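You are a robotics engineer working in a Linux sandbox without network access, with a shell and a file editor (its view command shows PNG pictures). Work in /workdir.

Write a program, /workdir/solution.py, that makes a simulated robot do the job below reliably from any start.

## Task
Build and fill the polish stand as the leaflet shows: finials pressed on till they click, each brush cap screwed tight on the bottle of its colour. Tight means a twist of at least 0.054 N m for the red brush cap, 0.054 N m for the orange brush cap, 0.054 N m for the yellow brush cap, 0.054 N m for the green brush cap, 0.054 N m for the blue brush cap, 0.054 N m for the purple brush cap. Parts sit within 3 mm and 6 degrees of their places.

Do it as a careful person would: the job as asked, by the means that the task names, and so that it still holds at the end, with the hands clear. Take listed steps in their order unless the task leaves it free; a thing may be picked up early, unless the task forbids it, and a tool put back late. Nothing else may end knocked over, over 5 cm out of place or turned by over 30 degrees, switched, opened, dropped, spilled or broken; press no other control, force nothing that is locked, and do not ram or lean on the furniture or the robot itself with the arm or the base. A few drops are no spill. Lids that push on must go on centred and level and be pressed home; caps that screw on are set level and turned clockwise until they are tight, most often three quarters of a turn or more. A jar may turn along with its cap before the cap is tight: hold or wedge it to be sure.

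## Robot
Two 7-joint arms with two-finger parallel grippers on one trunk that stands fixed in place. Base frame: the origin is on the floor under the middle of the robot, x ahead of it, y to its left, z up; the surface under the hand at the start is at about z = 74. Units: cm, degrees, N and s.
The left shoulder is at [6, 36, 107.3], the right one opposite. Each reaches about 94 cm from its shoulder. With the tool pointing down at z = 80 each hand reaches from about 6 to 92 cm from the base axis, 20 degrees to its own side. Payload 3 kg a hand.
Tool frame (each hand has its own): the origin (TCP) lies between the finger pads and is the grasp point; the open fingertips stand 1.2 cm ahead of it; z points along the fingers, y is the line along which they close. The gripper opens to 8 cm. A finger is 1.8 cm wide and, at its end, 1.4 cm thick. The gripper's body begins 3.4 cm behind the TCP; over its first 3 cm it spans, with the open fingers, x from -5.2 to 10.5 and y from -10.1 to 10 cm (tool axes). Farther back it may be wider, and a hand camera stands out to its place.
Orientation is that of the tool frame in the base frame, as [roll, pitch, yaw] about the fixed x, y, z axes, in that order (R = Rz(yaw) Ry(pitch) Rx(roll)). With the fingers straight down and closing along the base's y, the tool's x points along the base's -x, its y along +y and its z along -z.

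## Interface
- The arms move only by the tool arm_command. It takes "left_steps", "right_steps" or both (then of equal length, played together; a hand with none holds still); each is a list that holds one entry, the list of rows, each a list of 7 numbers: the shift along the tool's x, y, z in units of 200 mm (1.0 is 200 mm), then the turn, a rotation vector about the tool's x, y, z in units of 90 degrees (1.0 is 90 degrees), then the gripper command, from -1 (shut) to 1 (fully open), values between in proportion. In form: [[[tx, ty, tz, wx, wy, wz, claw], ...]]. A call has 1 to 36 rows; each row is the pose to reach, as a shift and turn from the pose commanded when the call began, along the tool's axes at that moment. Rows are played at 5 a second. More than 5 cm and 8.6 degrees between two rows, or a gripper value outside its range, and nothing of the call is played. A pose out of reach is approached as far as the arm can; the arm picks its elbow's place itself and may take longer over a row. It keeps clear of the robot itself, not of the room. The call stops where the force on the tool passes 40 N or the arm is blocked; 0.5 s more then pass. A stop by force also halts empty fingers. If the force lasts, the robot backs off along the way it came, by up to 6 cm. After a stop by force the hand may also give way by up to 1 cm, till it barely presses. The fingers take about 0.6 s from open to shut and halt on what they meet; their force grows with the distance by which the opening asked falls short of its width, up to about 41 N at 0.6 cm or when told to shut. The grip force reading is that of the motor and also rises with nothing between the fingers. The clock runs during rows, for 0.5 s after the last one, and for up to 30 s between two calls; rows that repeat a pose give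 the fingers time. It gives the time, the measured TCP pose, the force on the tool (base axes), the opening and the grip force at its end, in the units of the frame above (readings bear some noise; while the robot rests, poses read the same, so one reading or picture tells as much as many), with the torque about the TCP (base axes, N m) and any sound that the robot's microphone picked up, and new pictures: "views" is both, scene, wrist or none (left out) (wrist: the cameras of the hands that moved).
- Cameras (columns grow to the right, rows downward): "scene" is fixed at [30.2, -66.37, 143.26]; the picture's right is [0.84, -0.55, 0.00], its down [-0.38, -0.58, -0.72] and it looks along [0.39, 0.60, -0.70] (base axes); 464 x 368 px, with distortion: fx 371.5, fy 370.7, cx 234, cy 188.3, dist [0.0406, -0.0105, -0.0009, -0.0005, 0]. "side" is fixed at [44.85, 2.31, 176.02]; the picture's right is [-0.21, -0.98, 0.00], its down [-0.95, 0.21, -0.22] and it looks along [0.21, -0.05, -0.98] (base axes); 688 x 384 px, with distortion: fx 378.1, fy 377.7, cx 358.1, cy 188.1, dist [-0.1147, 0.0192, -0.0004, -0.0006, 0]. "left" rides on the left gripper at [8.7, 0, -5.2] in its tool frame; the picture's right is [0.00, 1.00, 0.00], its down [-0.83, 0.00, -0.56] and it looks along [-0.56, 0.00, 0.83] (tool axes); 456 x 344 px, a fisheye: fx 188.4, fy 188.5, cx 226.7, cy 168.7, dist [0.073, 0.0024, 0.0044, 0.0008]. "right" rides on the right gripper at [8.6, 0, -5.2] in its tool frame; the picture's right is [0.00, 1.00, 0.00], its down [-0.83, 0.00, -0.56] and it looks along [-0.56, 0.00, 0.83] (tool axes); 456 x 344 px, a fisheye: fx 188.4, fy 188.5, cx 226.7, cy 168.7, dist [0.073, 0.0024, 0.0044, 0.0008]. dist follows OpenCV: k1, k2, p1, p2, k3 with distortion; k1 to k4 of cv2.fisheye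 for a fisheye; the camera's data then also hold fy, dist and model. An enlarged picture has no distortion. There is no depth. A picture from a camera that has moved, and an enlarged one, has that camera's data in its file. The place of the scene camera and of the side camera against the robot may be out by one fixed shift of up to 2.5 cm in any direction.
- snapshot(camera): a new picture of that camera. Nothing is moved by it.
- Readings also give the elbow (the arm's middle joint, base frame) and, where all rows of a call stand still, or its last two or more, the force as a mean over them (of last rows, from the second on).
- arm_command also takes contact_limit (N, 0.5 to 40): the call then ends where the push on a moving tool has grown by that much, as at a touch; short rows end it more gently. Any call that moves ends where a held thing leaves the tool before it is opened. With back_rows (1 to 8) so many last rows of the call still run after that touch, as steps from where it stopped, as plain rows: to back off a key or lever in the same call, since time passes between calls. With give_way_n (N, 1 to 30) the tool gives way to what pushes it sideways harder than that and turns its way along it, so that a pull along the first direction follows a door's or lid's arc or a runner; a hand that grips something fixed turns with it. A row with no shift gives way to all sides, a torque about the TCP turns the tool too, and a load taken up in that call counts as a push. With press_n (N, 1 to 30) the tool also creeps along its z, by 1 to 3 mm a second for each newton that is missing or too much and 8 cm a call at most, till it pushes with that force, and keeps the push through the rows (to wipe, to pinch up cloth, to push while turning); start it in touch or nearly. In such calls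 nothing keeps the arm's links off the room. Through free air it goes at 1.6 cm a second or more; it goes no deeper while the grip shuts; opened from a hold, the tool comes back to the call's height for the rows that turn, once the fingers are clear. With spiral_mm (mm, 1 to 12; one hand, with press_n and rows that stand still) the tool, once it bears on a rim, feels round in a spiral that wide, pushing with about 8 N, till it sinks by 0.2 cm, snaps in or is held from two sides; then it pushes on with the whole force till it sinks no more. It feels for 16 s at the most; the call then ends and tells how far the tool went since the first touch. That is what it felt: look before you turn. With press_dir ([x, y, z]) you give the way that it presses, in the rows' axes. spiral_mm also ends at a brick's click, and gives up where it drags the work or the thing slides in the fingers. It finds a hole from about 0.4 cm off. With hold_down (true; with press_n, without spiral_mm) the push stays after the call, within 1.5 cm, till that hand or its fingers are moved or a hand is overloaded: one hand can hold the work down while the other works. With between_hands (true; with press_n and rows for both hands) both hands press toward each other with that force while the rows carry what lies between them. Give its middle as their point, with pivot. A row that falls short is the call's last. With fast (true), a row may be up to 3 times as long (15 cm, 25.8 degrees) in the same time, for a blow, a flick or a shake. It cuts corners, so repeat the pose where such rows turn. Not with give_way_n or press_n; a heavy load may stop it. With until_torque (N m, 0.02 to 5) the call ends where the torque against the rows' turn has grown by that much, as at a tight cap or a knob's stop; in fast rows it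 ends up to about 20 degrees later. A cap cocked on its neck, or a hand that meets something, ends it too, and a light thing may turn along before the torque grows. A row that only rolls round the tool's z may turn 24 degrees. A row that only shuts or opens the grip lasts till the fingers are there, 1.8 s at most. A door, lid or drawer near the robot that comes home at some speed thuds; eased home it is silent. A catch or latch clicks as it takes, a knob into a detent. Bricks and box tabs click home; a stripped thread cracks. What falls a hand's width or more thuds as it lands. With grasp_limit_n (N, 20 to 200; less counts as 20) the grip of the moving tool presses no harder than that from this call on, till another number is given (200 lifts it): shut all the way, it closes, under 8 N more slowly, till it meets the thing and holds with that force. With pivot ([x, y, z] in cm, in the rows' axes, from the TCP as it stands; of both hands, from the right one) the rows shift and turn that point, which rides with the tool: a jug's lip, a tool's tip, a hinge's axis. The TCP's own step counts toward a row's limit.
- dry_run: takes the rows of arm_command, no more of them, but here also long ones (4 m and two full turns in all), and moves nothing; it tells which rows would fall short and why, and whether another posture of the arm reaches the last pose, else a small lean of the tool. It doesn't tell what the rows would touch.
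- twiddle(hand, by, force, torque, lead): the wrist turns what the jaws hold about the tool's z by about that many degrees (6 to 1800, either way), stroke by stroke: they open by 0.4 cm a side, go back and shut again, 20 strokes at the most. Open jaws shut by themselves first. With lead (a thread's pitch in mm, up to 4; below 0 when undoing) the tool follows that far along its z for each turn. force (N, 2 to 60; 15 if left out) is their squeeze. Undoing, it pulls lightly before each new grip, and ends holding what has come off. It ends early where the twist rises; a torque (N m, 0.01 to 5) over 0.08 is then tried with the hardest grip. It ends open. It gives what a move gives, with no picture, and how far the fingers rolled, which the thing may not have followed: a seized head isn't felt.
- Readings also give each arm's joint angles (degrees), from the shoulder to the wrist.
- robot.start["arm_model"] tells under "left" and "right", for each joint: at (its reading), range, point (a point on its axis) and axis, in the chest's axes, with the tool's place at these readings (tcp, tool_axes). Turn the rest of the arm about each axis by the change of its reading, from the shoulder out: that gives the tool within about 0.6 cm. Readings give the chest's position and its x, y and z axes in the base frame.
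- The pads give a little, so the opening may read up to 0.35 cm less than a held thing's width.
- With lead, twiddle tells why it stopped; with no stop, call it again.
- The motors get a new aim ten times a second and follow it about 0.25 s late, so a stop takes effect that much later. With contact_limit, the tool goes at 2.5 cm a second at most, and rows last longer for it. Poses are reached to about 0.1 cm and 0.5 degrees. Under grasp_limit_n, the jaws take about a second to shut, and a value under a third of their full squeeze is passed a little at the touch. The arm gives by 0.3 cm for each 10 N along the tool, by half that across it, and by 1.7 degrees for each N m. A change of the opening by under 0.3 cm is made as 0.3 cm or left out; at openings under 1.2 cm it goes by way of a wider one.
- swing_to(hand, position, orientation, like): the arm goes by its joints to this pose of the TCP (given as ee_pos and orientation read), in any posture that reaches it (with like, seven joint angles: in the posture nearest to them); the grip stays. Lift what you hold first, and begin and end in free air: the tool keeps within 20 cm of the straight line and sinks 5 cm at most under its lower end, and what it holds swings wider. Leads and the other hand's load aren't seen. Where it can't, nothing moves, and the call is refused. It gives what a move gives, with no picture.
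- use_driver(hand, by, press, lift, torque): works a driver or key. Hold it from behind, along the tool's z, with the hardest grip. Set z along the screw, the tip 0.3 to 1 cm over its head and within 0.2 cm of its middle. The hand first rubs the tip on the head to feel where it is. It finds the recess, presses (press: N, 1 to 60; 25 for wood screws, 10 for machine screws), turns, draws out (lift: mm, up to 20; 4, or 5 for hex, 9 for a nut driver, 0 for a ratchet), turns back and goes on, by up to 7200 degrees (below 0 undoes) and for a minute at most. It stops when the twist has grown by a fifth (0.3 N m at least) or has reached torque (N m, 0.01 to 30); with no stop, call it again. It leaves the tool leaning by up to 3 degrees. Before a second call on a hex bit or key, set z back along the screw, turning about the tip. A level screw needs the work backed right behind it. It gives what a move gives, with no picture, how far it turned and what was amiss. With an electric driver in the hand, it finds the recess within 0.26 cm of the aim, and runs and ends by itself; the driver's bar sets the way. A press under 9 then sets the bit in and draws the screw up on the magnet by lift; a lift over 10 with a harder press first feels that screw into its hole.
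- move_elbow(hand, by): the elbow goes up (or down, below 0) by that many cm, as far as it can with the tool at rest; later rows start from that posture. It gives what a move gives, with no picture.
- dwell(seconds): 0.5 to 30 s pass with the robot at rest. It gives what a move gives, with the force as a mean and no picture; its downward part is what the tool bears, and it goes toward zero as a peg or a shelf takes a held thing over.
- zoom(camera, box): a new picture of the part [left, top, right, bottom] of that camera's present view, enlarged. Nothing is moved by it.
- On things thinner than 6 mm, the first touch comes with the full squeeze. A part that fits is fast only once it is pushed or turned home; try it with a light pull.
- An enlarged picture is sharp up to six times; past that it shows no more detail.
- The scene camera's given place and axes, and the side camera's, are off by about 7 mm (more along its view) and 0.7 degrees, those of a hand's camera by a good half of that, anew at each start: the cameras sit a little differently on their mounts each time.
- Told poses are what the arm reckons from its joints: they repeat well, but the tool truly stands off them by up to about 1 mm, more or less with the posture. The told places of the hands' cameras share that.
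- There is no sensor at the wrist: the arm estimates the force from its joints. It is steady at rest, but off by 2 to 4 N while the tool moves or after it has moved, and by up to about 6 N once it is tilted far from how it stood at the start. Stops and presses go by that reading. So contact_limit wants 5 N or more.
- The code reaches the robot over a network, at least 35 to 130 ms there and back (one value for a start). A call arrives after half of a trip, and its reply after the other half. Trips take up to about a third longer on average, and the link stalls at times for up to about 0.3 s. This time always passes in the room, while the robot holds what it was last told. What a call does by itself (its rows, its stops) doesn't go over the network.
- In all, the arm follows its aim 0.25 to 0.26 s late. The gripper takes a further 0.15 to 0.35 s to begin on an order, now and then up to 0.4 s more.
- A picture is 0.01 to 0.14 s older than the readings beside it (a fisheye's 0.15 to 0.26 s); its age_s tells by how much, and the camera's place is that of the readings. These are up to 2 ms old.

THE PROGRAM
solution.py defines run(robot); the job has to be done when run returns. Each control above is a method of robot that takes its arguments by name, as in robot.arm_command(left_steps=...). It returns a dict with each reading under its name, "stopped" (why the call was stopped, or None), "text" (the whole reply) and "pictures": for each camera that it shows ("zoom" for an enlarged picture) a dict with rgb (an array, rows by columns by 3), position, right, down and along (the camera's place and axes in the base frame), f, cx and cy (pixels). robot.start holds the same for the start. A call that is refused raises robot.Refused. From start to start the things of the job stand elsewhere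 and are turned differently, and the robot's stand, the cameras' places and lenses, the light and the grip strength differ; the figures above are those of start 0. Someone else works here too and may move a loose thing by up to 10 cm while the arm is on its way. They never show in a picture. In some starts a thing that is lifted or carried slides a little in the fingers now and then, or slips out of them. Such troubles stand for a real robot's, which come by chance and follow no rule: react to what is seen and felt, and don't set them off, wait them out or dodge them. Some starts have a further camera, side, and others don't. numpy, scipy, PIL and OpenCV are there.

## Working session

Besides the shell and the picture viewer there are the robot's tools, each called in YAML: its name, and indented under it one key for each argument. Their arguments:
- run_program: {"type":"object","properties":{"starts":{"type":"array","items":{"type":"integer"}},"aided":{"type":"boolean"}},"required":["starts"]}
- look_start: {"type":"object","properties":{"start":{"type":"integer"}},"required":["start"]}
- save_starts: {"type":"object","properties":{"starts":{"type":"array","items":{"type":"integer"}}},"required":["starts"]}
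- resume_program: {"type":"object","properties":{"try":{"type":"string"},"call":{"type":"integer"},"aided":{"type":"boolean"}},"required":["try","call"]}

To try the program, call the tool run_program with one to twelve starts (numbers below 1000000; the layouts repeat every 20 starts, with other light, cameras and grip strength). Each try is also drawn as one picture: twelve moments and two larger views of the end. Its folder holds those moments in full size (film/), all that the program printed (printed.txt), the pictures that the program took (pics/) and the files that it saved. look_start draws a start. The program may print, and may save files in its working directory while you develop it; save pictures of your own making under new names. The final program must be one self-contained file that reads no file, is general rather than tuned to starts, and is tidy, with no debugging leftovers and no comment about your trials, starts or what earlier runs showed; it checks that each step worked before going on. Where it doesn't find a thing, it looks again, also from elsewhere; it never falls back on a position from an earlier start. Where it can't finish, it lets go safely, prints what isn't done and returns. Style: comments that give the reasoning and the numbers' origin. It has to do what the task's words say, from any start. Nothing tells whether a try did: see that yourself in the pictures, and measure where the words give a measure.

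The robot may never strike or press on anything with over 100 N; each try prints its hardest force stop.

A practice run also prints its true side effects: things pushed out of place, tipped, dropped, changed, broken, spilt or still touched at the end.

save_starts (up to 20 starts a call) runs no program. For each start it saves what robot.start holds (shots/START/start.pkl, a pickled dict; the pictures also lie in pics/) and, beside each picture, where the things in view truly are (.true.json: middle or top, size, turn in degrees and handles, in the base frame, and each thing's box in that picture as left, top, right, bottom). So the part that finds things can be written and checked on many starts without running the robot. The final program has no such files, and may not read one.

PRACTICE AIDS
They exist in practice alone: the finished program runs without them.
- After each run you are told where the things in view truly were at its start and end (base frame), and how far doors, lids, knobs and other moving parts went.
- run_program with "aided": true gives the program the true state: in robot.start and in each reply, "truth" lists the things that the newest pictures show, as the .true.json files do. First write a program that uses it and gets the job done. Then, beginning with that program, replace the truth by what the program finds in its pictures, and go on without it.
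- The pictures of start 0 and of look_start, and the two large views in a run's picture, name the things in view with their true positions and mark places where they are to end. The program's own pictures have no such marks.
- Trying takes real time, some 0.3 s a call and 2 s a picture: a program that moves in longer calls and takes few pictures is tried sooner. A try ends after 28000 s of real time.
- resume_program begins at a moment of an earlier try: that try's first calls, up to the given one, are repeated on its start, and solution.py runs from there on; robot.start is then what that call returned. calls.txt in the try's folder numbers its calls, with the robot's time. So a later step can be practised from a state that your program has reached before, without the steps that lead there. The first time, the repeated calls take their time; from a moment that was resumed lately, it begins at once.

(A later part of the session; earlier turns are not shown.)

```bash
cd /workdir; cat src/f_arm.py src/g_plan.py
```

```text
# ----------------------------------------------------------------------------------------------
# Moving an arm.
# ----------------------------------------------------------------------------------------------

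DOWN = pose(rotation=np.diag([-1.0, 1.0, -1.0]))  # fingers down, camera toward the robot

CLEAR = TABLE + 33  # a height that clears everything on the table; the leaflet stands 26 tall
WIDE = (112, 14, 342, 250)  # the part of a hand's picture that its body leaves free
CAMERA_AT = (8.65, 0, -5.15)  # a hand's camera in the tool frame, from the task sheet

# From the arm's model: the wrist's middle lies 20.7 behind the TCP and 8.8 toward the shoulder,
# and can get 71.9 from the shoulder. The last joint turns 164 either way from its middle, and the
# one before it bends back by 33 at most. The limits here leave a margin.
WRIST_BACK, WRIST_ASIDE, STRETCH, ROLL, BEND = 20.7, 8.8, 71.2, 152.0, -22.0
UPPER_ARM, FOREARM, CRANK = 32.7, 39.3, 12.1  # the forearm's axis is off its length by the crank


class Setback(Exception):
    """A step did not go as planned; it is worth looking again and trying anew."""


class Missing(Setback):
    """A thing is not where it was thought to be."""

    def __init__(self, thing, how="is not where it was"):
        super().__init__(f"the {thing.name} {how}")
        self.thing = thing


def tool_down(yaw=0.0, tilt=0.0):
    """A tool orientation; a tilt above 0 points the fingers away from the camera's side."""
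    return turn(yaw * Z) @ turn(-tilt * Y) @ DOWN


def yaw_of(T):
    return math.degrees(math.atan2(T[1, 0], T[0, 0]))


def lean_of(axis):
    """The least turn, as a rotation vector, that takes z to this direction."""
    return unit(np.cross(Z, axis)) * math.degrees(math.acos(np.clip(axis[2], -1, 1)))


class Obstacles:
    """What a hand has to keep clear of: these things and the table."""

    def __init__(self, things):
        self.cloud = np.vstack([np.zeros((0, 3))] + [apply(t.T, t.shape.cloud()) for t in things])
        self.faces = np.vstack([np.zeros((0, 5, 3))] + [[FACES @ t.T[:3, :3].T] * len(t.shape.halves) for t in things])
        self.halves = np.vstack([np.zeros((0, 5))] + [t.shape.halves for t in things])
        centres = np.vstack([np.zeros((0, 3))] + [apply(t.T, t.shape.centres) for t in things])
        self.middles = (self.faces * centres[:, None]).sum(2)

    def room(self, shape, T):
        """The gap, up to 3 cm, between a shape at pose T and the nearest obstacle."""
        corners = shape.corners().reshape(-1, 3)
        cloud = apply(inv(T), self.cloud)
        cloud = cloud[((cloud > corners.min(0) - 3) & (cloud < corners.max(0) + 3)).all(1)]
        corners = apply(T, corners)
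        to_solids = (abs(self.faces @ corners.T - self.middles[..., None]) - self.halves[..., None]).max(1)
        return min(shape.distances(cloud).min(initial=3), to_solids.min(initial=3), corners[:, 2].min() - TABLE)


class Arm:
    """One arm with its gripper and camera. Poses that it takes and gives are true ones: sag, the
    arm's own error as last seen in a picture, is put on and taken off here."""

    def __init__(self, robot, side):
        self.robot, self.side, self.sign = robot, side, 1 if side == "left" else -1
        self.shoulder = robot.start["chest position"] + np.array([6.0, 36.0 * self.sign, 0.0])
        self.reading, self.sag = robot.start, np.eye(4)
        self.aim = self.told  # rows count from the pose last commanded, not from the one reached
        self.claw = 1.0
        self.lens = robot.start["pictures"][side]
        self.mount = pose(CAMERA_AT, (inv(self.told) @ camera_pose(self.lens))[:3, :3])
        self.error = np.eye(4)
        self.table = None  # the table's colour in this camera
        self.held = self.grip = None  # the thing in the fingers, and its pose in the tool frame
        self.first_grip = self.first_gap = None  # as they were when it was grasped
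        self.clicks = 0
        self.tangled = False  # whether a joint has met its stop

    @property
    def told(self):
        angles = self.reading[self.side + "_orientation"]
        return pose(self.reading[self.side + "_ee_pos"], Rotation.from_euler("xyz", angles, degrees=True).as_matrix())

    @property
    def tool(self):
        return self.sag @ self.told

    @property
    def gap(self):
        return self.reading[self.side + "_finger_gap"]

    @property
    def force(self):
        return np.array(self.reading[self.side + "_contact_force"])

    def wrist(self, T):
        """Where the wrist's middle is for this pose, and how far the last joint is off its middle."""
        along, span = T[:3, 2], T[:3, 3] - self.shoulder
        outward = unit(span - (span @ along) * along)
        roll = math.degrees(math.atan2(np.cross(outward, T[:3, 0]) @ along, -outward @ T[:3, 0]))
        return T[:3, 3] - WRIST_BACK * along - WRIST_ASIDE * outward, wrap(roll + 45 * self.sign)

    def strain(self, T):
        """0 for an easy pose, more toward the ends of the arm's range, infinite beyond them."""
        wrist, roll = self.wrist(T)
        span = wrist - self.shoulder
        stretch = norm(span)
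        if stretch > STRETCH or abs(roll) > ROLL:
            return math.inf
        # With the elbow up, the forearm slopes down; the hand can point but little above its line.
        cosine = (FOREARM ** 2 + stretch ** 2 - UPPER_ARM ** 2) / (2 * FOREARM * stretch)
        slope = math.atan2(-T[2, 2], T[:2, 2] @ unit(span[:2])) + math.asin(span[2] / stretch)
        if math.degrees(slope - math.acos(cosine)) - CRANK < BEND:
            return math.inf
        return max(0, stretch - 67) ** 2 / 8 + (roll / 130) ** 4

    def within_reach(self, T):
        """The pose, drawn toward the shoulder as far as the arm's length asks."""
        span = self.wrist(T)[0] - self.shoulder
        return pose(-unit(span * [1, 1, 0]) * 1.05 * max(0, norm(span) - STRETCH)) @ T

    def room(self, T, obstacles, gap, load=None):
        """The gap between the obstacles and the hand, the forearm and the load. The forearm is taken
        as a row of balls; pictures show that it ends in a fork that stands out 13 cm to one side."""
        wrist = self.wrist(T)[0]
        back = unit(self.shoulder - wrist)
        fork = wrist + 7 * self.sign * unit(np.cross(back, T[:3, 2]))
        room = obstacles.room(hand_shape(round(gap, 1)), T)
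        for centre, radius in ((wrist, 8), (wrist + 10 * back, 7), (wrist + 20 * back, 7), (fork, 6), (fork + 10 * back, 6)):
            nearest = np.linalg.norm(obstacles.cloud - centre, axis=1).min(initial=centre[2] - TABLE)
            room = min(room, nearest - radius)
        return min(room, obstacles.room(load.shape, T @ self.grip)) if load else room

    def path(self, start, end, step=4.0):
        """Poses from start to end. Turning about the vertical and leaning are blended apart, so
        that a load stays upright and the last joint does not go round by its stop."""
        ends = []
        for T in (start, end):
            lean = lean_of(-T[:3, 2])
            yaw = yaw_of(turn(-lean) @ T @ DOWN)
            span = T[:3, 3] - self.shoulder
            middle = math.degrees(math.atan2(span[1], span[0])) - 45 * self.sign
            ends.append(np.r_[T[:3, 3], middle + wrap(yaw - middle), apply(turn(-yaw * Z), lean)])
        change = ends[1] - ends[0]
        count = max(1, math.ceil(max(norm(change[:3]) / step, (abs(change[3]) + norm(change[4:])) / 8)))
        return [pose(p[:3]) @ turn(p[3] * Z) @ turn(p[4:]) @ DOWN
                for p in ends[0] + np.outer(np.arange(1, count + 1) / count, change)]

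    def hold(self, thing, grip):
        self.held, self.grip, thing.base = thing, grip, None
        self.first_grip, self.first_gap = grip, self.gap

    def call(self, control, **arguments):
        try:
            self.reading = getattr(self.robot, control)(**arguments)
        except self.robot.Refused as refusal:
            self.aim = self.told
            raise Setback(f"a call was refused: {refusal}") from refusal
        self.clicks += "snap" in self.reading["text"]
        if self.held:
            self.held.T = self.tool @ self.grip
            if self.gap < 0.2 or "left the tool" in self.reading["text"]:  # the sign reads 0.36
                thing, self.held, self.aim = self.held, None, self.told
                thing.T = shift(z=TABLE - thing.T[2, 3]) @ thing.T
                raise Missing(thing, "has slipped out of the fingers")
            if abs(self.gap - self.first_gap) > 0.6:  # a bottle that hangs by its neck is 2 cm lower
                self.hold(self.held, inv(self.tool) @ shift(z=-2) @ self.held.T)
                self.aim = self.told
                raise Missing(self.held, "has lost its hold in the fingers")
        return self.reading["stopped"]

    def rows(self, poses):
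        """The poses as the robot wants them: steps from the present aim in its own units."""
        rows, last = [], np.zeros(3)
        for step in inv(self.sag @ self.aim) @ np.array(poses):
            vector = turn_of(step)  # past half a circle it has to go on counting, not jump back
            last = min(vector, vector - 360 * unit(vector), key=lambda v: norm(v - last))
            rows.append([*map(float, step[:3, 3] / 20), *map(float, last / 90), self.claw])
        return {self.side + "_steps": [rows]}

    def can_reach(self, poses):
        """Asks the robot whether it could go through these poses. Where the tool comes into line
        with the forearm, the joints' stops depend on the way there, which strain knows nothing of."""
        way = []
        for start, end in zip([self.sag @ self.aim] + poses, poses):
            way += [self.within_reach(P) for P in self.path(start, end, 8)[3:-1:4]] + [end]
        try:
            return "fall short" not in self.robot.dry_run(**self.rows(way))["text"]
        except self.robot.Refused:
            return False

    def follow(self, poses, **options):
        """Plays the poses as rows. Gives the reason if the robot stopped on the way."""
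        for first in range(0, len(poses), 20):  # 20 rows turn by less than half a circle
            part = poses[first:first + 20]
            rows, self.aim = self.rows(part), inv(self.sag) @ part[-1]
            stopped = self.call("arm_command", **rows, **options)
            if not stopped and "out of reach" in self.reading["text"]:
                stopped, self.tangled = "out of reach", True
            if stopped:
                self.aim = self.told
                return stopped
        return None

    def line(self, T, step=3.0, rest=1, **options):
        """Goes straight to a pose; the rows of rest let the arm, which lags, catch up."""
        return self.follow(self.path(self.sag @ self.aim, T, step) + [T] * rest, **options)

    def go(self, T, step=3.0, **options):
        """As line, where nothing should be met."""
        stopped = self.line(T, step, **options)
        if stopped:
            raise Setback(f"the {self.side} hand was stopped: {stopped}")

    def route(self, T, obstacles):
        """The legs of a way to a pose over whatever stands between, no higher than it takes to
        clear that by 1.5 cm, or failing that by 0.3 cm."""
        def room(P):
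            return self.room(self.within_reach(P), obstacles, self.gap, self.held)

        start = self.sag @ self.aim
        at_ends = min(room(start), room(T))
        at_ends -= 0.05 + 0.25 * abs(at_ends)
        routes = [[start, T]] + [
            [start, *(self.within_reach(shift(z=max(start[2, 3], T[2, 3]) + rise - end[2, 3]) @ end)
                      for end in (start, T)), T] for rise in (0, 2, 4, 7, 10, 14, 18, 23, 28)]
        short = norm(start[:3, 3] - T[:3, 3]) < 3
        for margin, route in itertools.product((1.5, 0.3), routes):
            # Only the way up and the way down may pass as near to things as the two ends lie.
            upright = min(margin, at_ends)
            margins = [upright, margin, upright] if len(route) > 2 else [upright if short else margin]
            legs = list(zip(route, route[1:]))
            if all(room(P) >= least for leg, least in zip(legs, margins) for P in self.path(*leg, 1.5)):
                return [leg for leg in legs if not np.allclose(*leg, atol=0.01)]
        raise Setback(f"no free way for the {self.side} hand")

    def travel(self, T, things):
        """Goes to a pose by a way that is free of these things."""
        legs = self.route(T, Obstacles([thing for thing in things if thing is not self.held]))
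        for leg in legs:
            poses = [self.within_reach(P) for P in self.path(*leg)]
            stopped = self.follow(poses + poses[-1:] * (3 if leg is legs[-1] else 0))
            if stopped:
                raise Setback(f"the {self.side} hand was stopped: {stopped}")
        # At rest in free air the arm is within 0.1 of its aim, unless a stop has muddled that.
        if norm((self.told - self.aim)[:3, 3]) > 0.17:
            note("resync", (self.told - self.aim)[:3, 3])
            self.aim = self.told

    @property
    def wound(self):
        """With the upper arm upright, the first and third joints share an axis, and they can wind
        up against each other till one is at its stop."""
        x, y, _ = self.told[:3, 3] - self.shoulder
        return abs(self.reading[self.side + "_joint angles"][0] + self.sign * math.degrees(math.atan2(y, x))) > 70

    def park(self, things):
        """Goes to its own side of the table. The upper arm is nearly upright there, so the joints
        can be unwound with hardly a move of the hand."""
        aside = shift(57, 62 * self.sign, TABLE + 31) @ tool_down()
        if norm(self.tool[:3, 3] - aside[:3, 3]) > 2:
            self.travel(aside, things)
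        if self.wound:
            self.swing(self.tool)

    def swing(self, T):
        """Goes by its joints to a pose, in the posture nearest to the one that it began with."""
        told = inv(self.sag) @ T
        note("swing", self.side, np.array(self.reading[self.side + "_joint angles"]))
        with contextlib.suppress(Setback):
            self.call("swing_to", hand=self.side, position=told[:3, 3].tolist(),
                      orientation=Rotation.from_matrix(told[:3, :3]).as_euler("xyz", degrees=True).tolist(),
                      like=self.robot.start[self.side + "_joint angles"])
        self.aim = self.told
        note("swung", np.array(self.reading[self.side + "_joint angles"]))

    def rise(self):
        """Goes up to where nothing on the table is in the way, as far as the joints allow."""
        self.line(self.within_reach(shift(z=max(0, CLEAR - self.tool[2, 3])) @ self.tool), 2.0)

    def untangle(self):
        """A wrist that has turned over on its way through a steep pose does not come back by
        straight moves. A swing sinks by up to 5 cm, so it is made high up and with no long load."""
        if self.tangled and not (self.held and self.held.kind in LONG):
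            self.rise()
            if self.tool[2, 3] > CLEAR - 8:
                self.swing(self.within_reach(shift(*self.tool[:2, 3], CLEAR) @ tool_down()))
        self.tangled = False

    def set_gap(self, gap, **options):
        """Opens or shuts the fingers; such a row lasts till they are there."""
        self.claw = float(np.clip(gap / 4 - 1, -1, 1))
        return self.follow([self.sag @ self.aim] * 2, **options)

    def feel(self):
        """Rubs the load round on the rim that it rests on till it sinks in."""
        down = [float(v) for v in -self.tool[2, :3]]
        self.follow([self.sag @ self.aim] * 2, press_n=8, press_dir=down, spiral_mm=3)
        self.aim = self.told

    def twiddle(self, **how):
        """Turns what lies between the fingers. Gives the reason if it stopped early."""
        stopped = self.call("twiddle", hand=self.side, **how)
        self.aim, self.claw = self.told, self.gap / 4 - 1
        return stopped

    def picture(self, box):
        picture = self.robot.zoom(camera=self.side, box=[float(b) for b in box])["pictures"]["zoom"]
        return View(picture, self, self.gap)

    def look(self, points, margin=12):
        """An enlarged picture that holds these points, as far as the fisheye sees them."""
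        x, y, z = apply(inv(self.tool @ self.mount @ self.error), np.reshape(points, (-1, 3))).T
        angle = np.minimum(np.arctan2(np.hypot(x, y), z), 1.3)
        radius = angle * (1 + self.lens["dist"][0] * angle ** 2) * self.lens["f"]
        pixels = unit(np.c_[x, y]) * radius[:, None] + (self.lens["cx"], self.lens["cy"])
        size = np.array([self.lens["rgb"].shape[1], WIDE[3] + 25])
        low, high = np.clip(pixels.min(0) - margin, 0, size), np.clip(pixels.max(0) + margin, 0, size)
        half = np.clip((high - low).max() / 2, 40, size / 2)  # under 40, enlarging adds no detail
        middle = np.clip((low + high) / 2, half, size - half)
        return self.picture([*(middle - half), *(middle + half)])

    def facing(self, point, distance, yaw, tilt):
        """The tool pose from which the camera looks at a point from this far off."""
        T = tool_down(yaw, tilt)
        return pose(point - apply(T @ self.mount, distance * Z)) @ T


# ----------------------------------------------------------------------------------------------
# Choosing grasps.
# ----------------------------------------------------------------------------------------------

Grasp = collections.namedtuple("Grasp", "pose width cost")  # the tool's pose in the thing's frame
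Move = collections.namedtuple("Move", "arm grasp cost index tools")  # tools: the poses at both ends
OPEN_BY = 1.2  # the fingers come down this much wider than the thing
LET_GO_BY = 0.7
SIGN_HELD = SIGN_HEIGHT - 1.1  # the pads then just cover the corner


def grasps(kind):
    """The ways to hold a kind of thing, apart from those that its symmetry repeats.

    Each puts the middle of the pads at a point of the thing, with the hand tilted about the line
    along which the fingers close, which lengthens the reach.
    """
    def ways(point, yaw, width, tilts, best_tilt=0, cost=0.0):
        return [Grasp(pose(point) @ tool_down(yaw, tilt) @ pose(-PADS), width,
                      cost + (abs(tilt - best_tilt) / 40) ** 2) for tilt in tilts]

    def fallen(heights, length, width):
        """Steep grasps, so far off the axis that the fingertips clear what the thing lies on. In a
        tight spot it is taken by top and foot, or just by its upper side."""
        for z, tilt, sign in itertools.product(heights, (35, 45, 55, 65, 90), (-1, 1)):
            tip = 0.8 * math.sin(math.radians(tilt)) + 0.9 * math.cos(math.radians(tilt))
            yield from ways((-sign * max(0, tip + 0.3 - width / 2), 0, z), 0, width, [sign * tilt], sign * tilt, 3)
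        for yaw, span, out in ((0, length, 0.4), (90, width, 0.4), (90, width, width / 2 - 0.2)):
            for way in [way for flip in (0, 180) for way in ways(out * Z, yaw + flip, span, (-30, -15, 0, 15, 30), 0, 3 + out)]:
                yield way._replace(pose=shift(z=length / 2) @ turn(90 * X) @ way.pose)

    upright = (-45, -30, -15, 0, 15, 25, 35, 45, 55)
    if kind == "riser":
        # Leaning back lets the camera see the riser's end, which tells if it slides along.
        return [g for x in (-1, -2.5, 1) for g in ways((x, 0, 2.2), 0, 4.6, (-20, -10, 0, 15), -20, abs(x + 1) / 4)]
    if kind == "bar":
        # With the fingers in two wells, nothing sticks out at the sides, where there is no room.
        web = WELL_PITCH - 2 * WELL_HALF
        return ([g for x in (-3, 3) for g in ways((x, 0, 1.1), 90, web, (0, 10), 0)]
                + ways((-1, 0, 1.3), 0, 4.6, (-20, 0), -20, 2))
    if kind == "sign":
        # By an upper corner, leaning outward along the sign, with the camera on either side.
        tilts = spread(-60, 15, 7.5)
        return [g for x, yaw in ((5.9, 0), (-5.9, 180)) for flip in (1, -1)
                for g in ways((x, 0, SIGN_HELD), yaw + 90 - 90 * flip, 0.4, flip * tilts, -25 * flip)]
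    if kind == "finial":
        return [*(g for z in (1.1, 1.3, 1.45) for g in ways((0, 0, z), 0, 1.6, upright, 0, 2 * (z - 1.1))),
                *fallen((1.1, 1.45), FINIAL_HEIGHT, 1.6)]
    if kind == "bottle":
        # A high grip takes the hand over the caps in the rack; the round neck allows any turn.
        return [*(g for z in (2.8, 3.2, 3.6) for g in ways((0, 0, z), 0, 2.6, upright, 0, 4 * (z - 2.8) ** 2)),
                *(g for yaw in range(0, 90, 15) for g in ways((0, 0, 4.6), yaw, 1.2, (0, 15, 25), 0, 8)),
                *fallen((2.0, 2.8, 3.2), NECK_TOP, 2.6)]
    return [*ways((0, 0, 2.3), 0, 1.75, upright), *fallen((1.5, 2.3), CAP_HEIGHT, 1.75)]


def on_corner(grasp, lean, inward=0.0):
    """The sign, in its own frame, set on the corner that lies under the hand and shifted inward."""
    end = math.copysign(1, grasp[0, 3])
    return shift(end * (SIGN_HALF - inward)) @ turn(end * lean * Y) @ shift(-end * SIGN_HALF)


def hand_cost(arm, T, gap, obstacles, slack=0.0):
    """How awkward it is to have the hand here and to come and go by the way straight up, for
    which its fingers should close along a level line."""
    if T[2, 2] > -0.2 or abs(T[2, 1]) > 0.6:
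        return math.inf
    cost = arm.strain(T) + arm.strain(shift(z=6) @ T) + (T[2, 1] / 0.175) ** 2
    if cost < math.inf:
        room = slack + min(arm.room(shift(z=z) @ T, obstacles, gap) for z in (0, 3))
        cost += math.inf if room < 0.15 else 0.25 / min(room, 1.5)
    return cost


def best_spin(arm, thing, T, grasp, gap, obstacles):
    """Of the turns that leave a thing at pose T looking the same, the one that suits the hand
    best, and its cost."""
    spins = [turn(angle * Z) for angle in thing.shape.turns]
    costs = [hand_cost(arm, T @ spin @ grasp, gap, obstacles) for spin in spins]
    return spins[int(np.argmin(costs))], min(costs)


def moves(arms, thing, start, end, things, wider=0.0):
    """The ways for the arms to take a thing from one pose to another, the easiest first. A grasp
    that has been tried on it before gives way to a fresh one."""
    obstacles = Obstacles([other for other in things if other is not thing])
    ends = ((start, OPEN_BY + wider), (end, LET_GO_BY))
    queue = [(grasp.cost + 0.5 * thing.tried[arm, index], index, arm.side, arm, grasp, [])
             for arm in arms for index, grasp in enumerate(grasps(thing.kind))]
    heapq.heapify(queue)
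    while queue:  # costs only grow, so the two ends need be weighed only for the front runner
        cost, index, side, arm, grasp, spins = heapq.heappop(queue)
        if len(spins) == len(ends):
            tools = [T @ spin @ grasp.pose for (T, _), spin in zip(ends, spins)]
            yield Move(arm, grasp._replace(pose=spins[0] @ grasp.pose), cost, index, tools)
        else:
            T, opening = ends[len(spins)]
            spin, extra = best_spin(arm, thing, T, grasp.pose, grasp.width + opening, obstacles)
            if extra < math.inf:
                heapq.heappush(queue, (cost + extra, index, side, arm, grasp, spins + [spin]))
```

```bash
cd /workdir; cat src/h_scene.py
```

```text
# ----------------------------------------------------------------------------------------------
# Keeping track of where things are.
# ----------------------------------------------------------------------------------------------

FRONT_ROW, BACK_ROW = ("red", "orange", "yellow"), ("green", "blue", "purple")  # from the left
COLOURS = FRONT_ROW + BACK_ROW
WORK_AREA = (36, 102, -66, 50)  # the part of the table that the hands can get at
SIDES = ((0, -10), (-75, -15), (60, -25))  # a hand's yaws and tilts for a look from three sides
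COARSE = (0.5, 0.3, 0.2, 0.12, 0.08, 0.05)  # reaches for a fit that starts half a cm off

# The turns to try in a search. Sign and leaflet face the robot more or less.
TURNS = dict(bottle=np.arange(0, 90, 15), finial=[0], knob=[0], board=np.arange(-150, -29, 6),
             leaflet=np.arange(-140, -39, 5))


def seek_standing(views, thing, things, height=TABLE):
    """Looks for a thing that stands at this height. Gives its pose, or None."""
    kind, hidden = thing.kind, 0
    if kind == "cap":
        kind = "knob"
    elif kind == "sign":
        kind, hidden = "board", HOLDER_HEIGHT - HOLDER_FLOOR
    rest = shift(z=0.3) @ turn(-30 * X) if kind == "leaflet" else shift(z=hidden)
    rests = [(shift(z=height) @ rest, TURNS.get(kind, np.arange(-180, 0, 5)))]
    others = [other for other in things if other is not thing]
    T = search(views, Thing(kind, thing.colour), others, rests, WORK_AREA)
    return None if T is None else T @ shift(z=-hidden)


def on_side(thing):
    """The pose of a thing that lies on the plane z = 0, with its top toward x."""
    return shift(z=thing.shape.halves[0, 0]) @ turn(90 * Y) @ pose(-thing.shape.centres[0])


def best_lean(views, thing, things, point):
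    """Tries all the ways in which a small thing may lie with its middle near a point. Gives the best
    evidence and the pose that has it."""
    def tumbling(trial):
        return Freedom(trial.T @ pose(centre), (0.5, 0.5, 0.5, 10, 10, 10 * is_square), [trial])

    others, centre = [other for other in things if other is not thing], thing.shape.centres[0]
    masks, is_square = [open_ground(view, thing, others) for view in views], thing.shape.turns != ROUND
    shifts = grid(*[spread(-0.8, 0.8, 0.4)] * 3)
    starts = []
    for lean in (0, 25, 50, 72, 90, 108, 180):
        for yaw, spin in itertools.product(range(0, 360 if lean % 180 else 1, 20), range(0, 90 if is_square else 1, 30)):
            T = pose(point) @ turn(yaw * Z) @ turn(lean * Y) @ turn(spin * Z) @ pose(-centre)
            scores = sum(likeness(view, thing, mask, T, shifts) for view, mask in zip(views, masks))
            starts.append((scores.max(), pose(shifts[scores.argmax()]) @ T))
    starts = [T for _, T in sorted(starts, key=lambda start: -start[0])[:40]]
    return weigh(views, thing, others, starts, tumbling, COARSE[:5])


def seek_fallen(views, thing, things):
    """Looks for a small thing that may have landed anyhow, on the table or on something else, by
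    its colour in pictures from several sides. Gives its pose, or None."""
    heights = TABLE + spread(0.8, 11, 0.6)
    points = grid(spread(*WORK_AREA[:2], 0.6), spread(*WORK_AREA[2:], 0.6), heights)
    likes = []
    for view in views:
        like = colour_map(view, thing.colour) * open_ground(view, thing, things)
        like = cv2.GaussianBlur(like, (0, 0), view.focal * thing.shape.halves[0, 0] / 50)
        pixels = view.project(points.reshape(-1, len(heights), 3)).astype(np.float32)
        likes.append(cv2.remap(like, pixels, None, cv2.INTER_LINEAR).ravel())
    likes = np.sort(likes, 0)
    merit = likes[-2] + likes.mean(0) / 2  # it takes two pictures to fix a point
    best = (PRESENT, None)
    for _ in range(3):
        if merit.max() > 0.3:
            point = points[merit.argmax()]
            merit[np.linalg.norm(points - point, axis=1) < 2.5] = 0
            best = max(best, best_lean(views, thing, things, point), key=lambda found: found[0])
    note("fallen", thing.name, best[0])
    return best[1]


class Scene:
    """The things, the two arms, and the looking that keeps the poses true."""

    def __init__(self, robot):
        self.right, self.left = self.arms = Arm(robot, "right"), Arm(robot, "left")
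        self.slab, self.leaflet = Thing("slab", "white"), Thing("leaflet", "white")
        self.sign, self.holder, self.rack = Thing("sign", "black"), Thing("holder", None), Thing("rack", None)
        self.riser = Thing("riser", "black")
        self.bars = [Thing("bar", "brown", "well bar") for _ in range(2)]
        self.bottles = {c: Thing("bottle", c, c + " bottle") for c in COLOURS}
        self.caps = {c: Thing("cap", c, c + " cap") for c in COLOURS}
        self.finials = [Thing("finial", "brass") for _ in range(2)]
        # In the order of finding them: big things first, so that no small one is seen in them.
        self.all = [self.slab, self.leaflet, self.sign, self.holder, self.riser, *self.bars,
                    *self.bottles.values(), *self.caps.values(), self.rack, *self.finials]

    @property
    def things(self):
        return [thing for thing in self.all if thing.T is not None]

    def riders(self, base):
        return [rider for thing in self.things if thing.base is base for rider in [thing] + self.riders(thing)]

    @staticmethod
    def root(thing):
        """The loose thing at the bottom of the pile that this one is part of."""
        while thing.base is not None:
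            thing = thing.base
        return thing

    def move_to(self, thing, T):
        motion = T @ inv(thing.T)
        for part in [thing] + self.riders(thing):
            part.T = motion @ part.T

    def other(self, arm):
        return self.left if arm is self.right else self.right

    def use(self, arm):
        """Makes an arm ready for work and takes the other one out of the way."""
        self.other(arm).park(self.things)
        if arm.wound and not arm.held:
            arm.park(self.things)
        return arm

    def overlook(self, arm, y, x=57.7, tilt=0):
        """A wide picture from above."""
        self.use(arm).travel(arm.within_reach(shift(x, y, CLEAR) @ tool_down(0, tilt)), self.things)
        return arm.picture(WIDE)

    def circle(self, arm, point, stations, radius=11):
        """Pictures of a point from several sides: (distance, yaw, tilt) for each."""
        views = []
        for station in stations:
            T = arm.facing(point, *station)
            arm.travel(arm.within_reach(shift(z=max(0, TABLE + 22 - T[2, 3])) @ T), self.things)
            views.append(arm.look(point + radius * grid((-1, 1), (-1, 1), [0])))
        return views

    def survey(self):
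        """Finds everything and works out how the cameras sit on their mounts.

        A mount's error of several mm shifts all that the camera sees in a way that turns with
        the hand, so pictures of the same things from several sides give it away.
        """
        right, left = self.arms
        wide = [self.overlook(right, -50)]
        for y in (-24, -4, 14, -40):
            wide.append(self.overlook(right, y))
            right.table = np.median([view.image[:300] for view in wide], (0, 1, 2))
            if self.find_slab(wide[-1]):
                break
        else:
            raise Setback("the slab is not to be seen")
        mounts = [Freedom(np.eye(4), [0.5] * 6, eye=arm) for arm in self.arms]
        coarse = (1.4, 1.0, 0.7, 0.5, 0.3, 0.2, 0.1)
        views = wide[-1:] + self.circle(right, apply(self.slab.T, 3 * Z),
                                        ((29, 0, 0), (36, 35, 15), (29, 90, -5), (29, -80, -25)))
        trials = []
        for T in (self.slab.T, self.slab.T @ turn(180 * Z)):  # only its posts tell front from back
            self.slab.T, right.error, mounts[0].total = T, np.eye(4), np.zeros(6)
            freedoms = [mounts[0], on_table(self.slab, 1.0)]
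            for count in range(1, len(views) + 1):  # one more side at a time keeps each edge within reach
                support, _ = fit(views[:count], [self.slab], self.things, freedoms, coarse)[self.slab]
            trials.append((support, self.slab.T, right.error, mounts[0].total))
        note("slab", *[t[0] for t in trials])
        _, self.slab.T, right.error, mounts[0].total = max(trials, key=lambda trial: trial[0])

        wide += [self.overlook(left, y) for y in (28, self.slab.T[1, 3] + 16)]
        left.table = np.median([view.image[:300] for view in wide[-2:]], (0, 1, 2))
        fit(wide[-1:], [self.slab], self.things, mounts[1:], coarse)
        wide.append(self.overlook(left, 0, 68, 25))  # the back of the table, for what stands tall
        for thing in self.all:
            self.find_in(wide, thing)
        bottles = [b.T[:3, 3] for b in self.bottles.values() if b.T is not None] or [self.slab.T[:3, 3]]
        views += self.circle(left, np.mean(bottles, 0) + 2 * Z, ((29, 60, -25), (36, -20, 15), (29, -100, -5)))
        views += [view for view in wide if view not in views]
        subjects = [thing for thing in self.things if thing is not self.leaflet]
        freedoms = mounts + [on_table(thing) for thing in subjects]
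        fit(views, subjects, self.things, freedoms, (0.5, 0.35, 0.25))
        freedoms += [Freedom(view.tool, [0.03] * 6, views=[view]) for view in views]  # each posture's sag
        fit(views, subjects, self.things, freedoms, (0.2, 0.12, 0.08, 0.05))
        for thing in self.all:
            if not self.find_in(views, thing) and thing.colour:
                with contextlib.suppress(Missing):  # it is looked for again when its turn has come
                    self.hunt(thing, lambda fresh: self.find_in(fresh, thing))

    def find_slab(self, view):
        def loosely(thing):  # the camera's height and tilt are not known well yet
            return Freedom(pose(thing.T[:3, 3]), (0.5, 0.5, 0.5, 0.5, 0.5, 3), [thing])

        T = search([view], self.slab, [], [(shift(z=TABLE), np.arange(-180, 0, 5))], WORK_AREA, loosely)
        if T is not None:
            self.slab.T = shift(*T[:2, 3], TABLE) @ turn(yaw_of(T) * Z)
        return T is not None

    def find_in(self, views, thing):
        """Looks in these pictures for a thing whose place is not known. Tells whether it now is."""
        if thing.T is None and thing.colour:
            height = dict(cap=RACK_HEIGHT, sign=HOLDER_FLOOR).get(thing.kind, 0)
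            thing.T = seek_standing(views, thing, self.things, TABLE + height)
            if thing is self.sign and thing.T is not None:
                self.holder.T, thing.base = thing.T @ shift(z=-height), self.holder
            if thing.kind == "cap":
                self.find_rack()
        return thing.T is not None

    def find_rack(self):
        """The rack has the table's colour, so it is found by the row of caps that stand in it."""
        caps = list(self.caps.values())
        if all(cap.T is not None and cap.base is None for cap in caps):
            points = np.array([cap.T[:2, 3] for cap in caps])
            along = np.linalg.svd(points - points.mean(0))[2][0]
            self.rack.T = shift(*points.mean(0), TABLE) @ turn(math.degrees(math.atan2(along[1], along[0])) * Z)
            for cap in caps:
                cap.base = self.rack

    def measure(self, arm, views, subjects, reaches=(0.18, 0.12, 0.08, 0.05)):
        """Refits things, and what the hand holds, to pictures taken from about one posture."""
        freedoms = [Freedom(pose(arm.tool[:3, 3]), (0, 0, 0.05, 0.04, 0.04, 0), [arm.held] * bool(arm.held), views)]
        for thing in self.things:
            riders = self.riders(thing)
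            if thing is arm.held:
                thing.T = views[-1].tool @ arm.grip
                freedoms.append(Freedom(views[-1].tool, (0.06, 0.06, 0.06, 0.4, 0.7, 0.4), [thing]))
            elif thing.base is None and any(t in subjects for t in [thing] + riders):
                freedoms.append(on_table(thing, also=riders))
            elif thing in subjects:  # it has only its play on the base
                freedoms.append(on_table(thing, 0.04, 2.0 if thing.kind == "bottle" else 0.1, riders))
        support = fit(views, subjects, self.things, freedoms, reaches)
        arm.sag = views[-1].tool @ inv(arm.told)
        if arm.held:
            arm.grip = inv(views[-1].tool) @ arm.held.T
        return support

    def nearest_free(self, point):
        return min((arm for arm in self.arms if not arm.held), key=lambda arm: norm(point - arm.shoulder))

    def inspect(self, thing, point):
        """Looks closely how a small thing lies. Gives its pose, or None if it is not there."""
        arm = self.use(self.nearest_free(point))
        views = self.circle(arm, point, [(26, yaw * arm.sign, tilt) for yaw, tilt in SIDES], 4)
        evidence, T = best_lean(views, thing, self.things, point)
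        note("inspect", evidence, vec(T), T[:3, 2])
        if abs(T[2, 3] - TABLE) < 0.3 and T[2, 2] > 0.99:
            T = shift(*T[:2, 3], TABLE) @ turn(yaw_of(T) * Z)
        return T if evidence > PRESENT else None

    def relocate(self, views, thing):
        """Finds a thing anew in these pictures, and with it all that it stands on or carries.
        Tells whether it was found."""
        root = self.root(thing)
        group = [root] + self.riders(root)
        if len(group) == 1:
            T = None if thing.kind == "cap" else seek_standing(views, thing, self.things)
            if thing.kind in SMALL:
                T = seek_fallen(views, thing, self.things) if T is None else T
                T = None if T is None else self.inspect(thing, apply(T, thing.shape.centres[0]))
            thing.T = thing.T if T is None else T
            return T is not None

        # What stands on top shows best. Where it is found, the group is turned about it till the
        # edges of all fit.
        anchor = max(group, key=lambda t: (t.kind in ("cap", "sign"), t is thing and not self.riders(t),
                                           t.kind == "bottle", t.kind == "bar", t.T[2, 3]))
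        T = seek_standing(views, anchor, [t for t in self.things if t not in group], anchor.T[2, 3])
        if T is None:
            return False
        trials = [(0.6, root.T)]  # a true fit finds over 0.75 of the edges
        offset = pose(-anchor.T[:3, 3]) @ root.T
        for angle in range(-60, 61, 5):
            self.move_to(root, pose(T[:3, 3]) @ turn(angle * Z) @ offset)
            support = fit(views, group, self.things, [on_table(root, also=group[1:])], COARSE[:4])
            trials.append((share_found(support), root.T))
        best = max(trials, key=lambda trial: trial[0])
        note("group", root.name, best[0], vec(best[1]))
        self.move_to(root, best[1])
        return best is not trials[0]

    def hunt(self, thing, found):
        """Takes pictures till found(pictures) is true: first round the thing's last place, from
        three sides, then all over the table. Gives the pictures."""
        free = [arm for arm in self.arms if not arm.held]
        point = np.r_[(self.slab if thing.T is None else thing).T[:2, 3], TABLE + 2]
        nearest = self.nearest_free(point)
        stations = [(nearest, nearest.facing(point, 36, yaw * nearest.sign, tilt)) for yaw, tilt in SIDES]
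        stations += [(arm, shift(x, y * arm.sign, CLEAR) @ tool_down(0, tilt)) for arm in free
                     for x, y, tilt in ((58, 0, 0), (70, 8, 25), (76, 28, 0), (58, 26, 0), (58, 52, 0), (40, 16, 0))]
        views = []
        for arm, T in stations:
            self.use(arm).travel(arm.within_reach(T), self.things)
            views.append(arm.picture(WIDE))
            if len(views) > 1 and found(views[-3:]):
                return views
        raise Missing(thing, "is nowhere to be seen")
```

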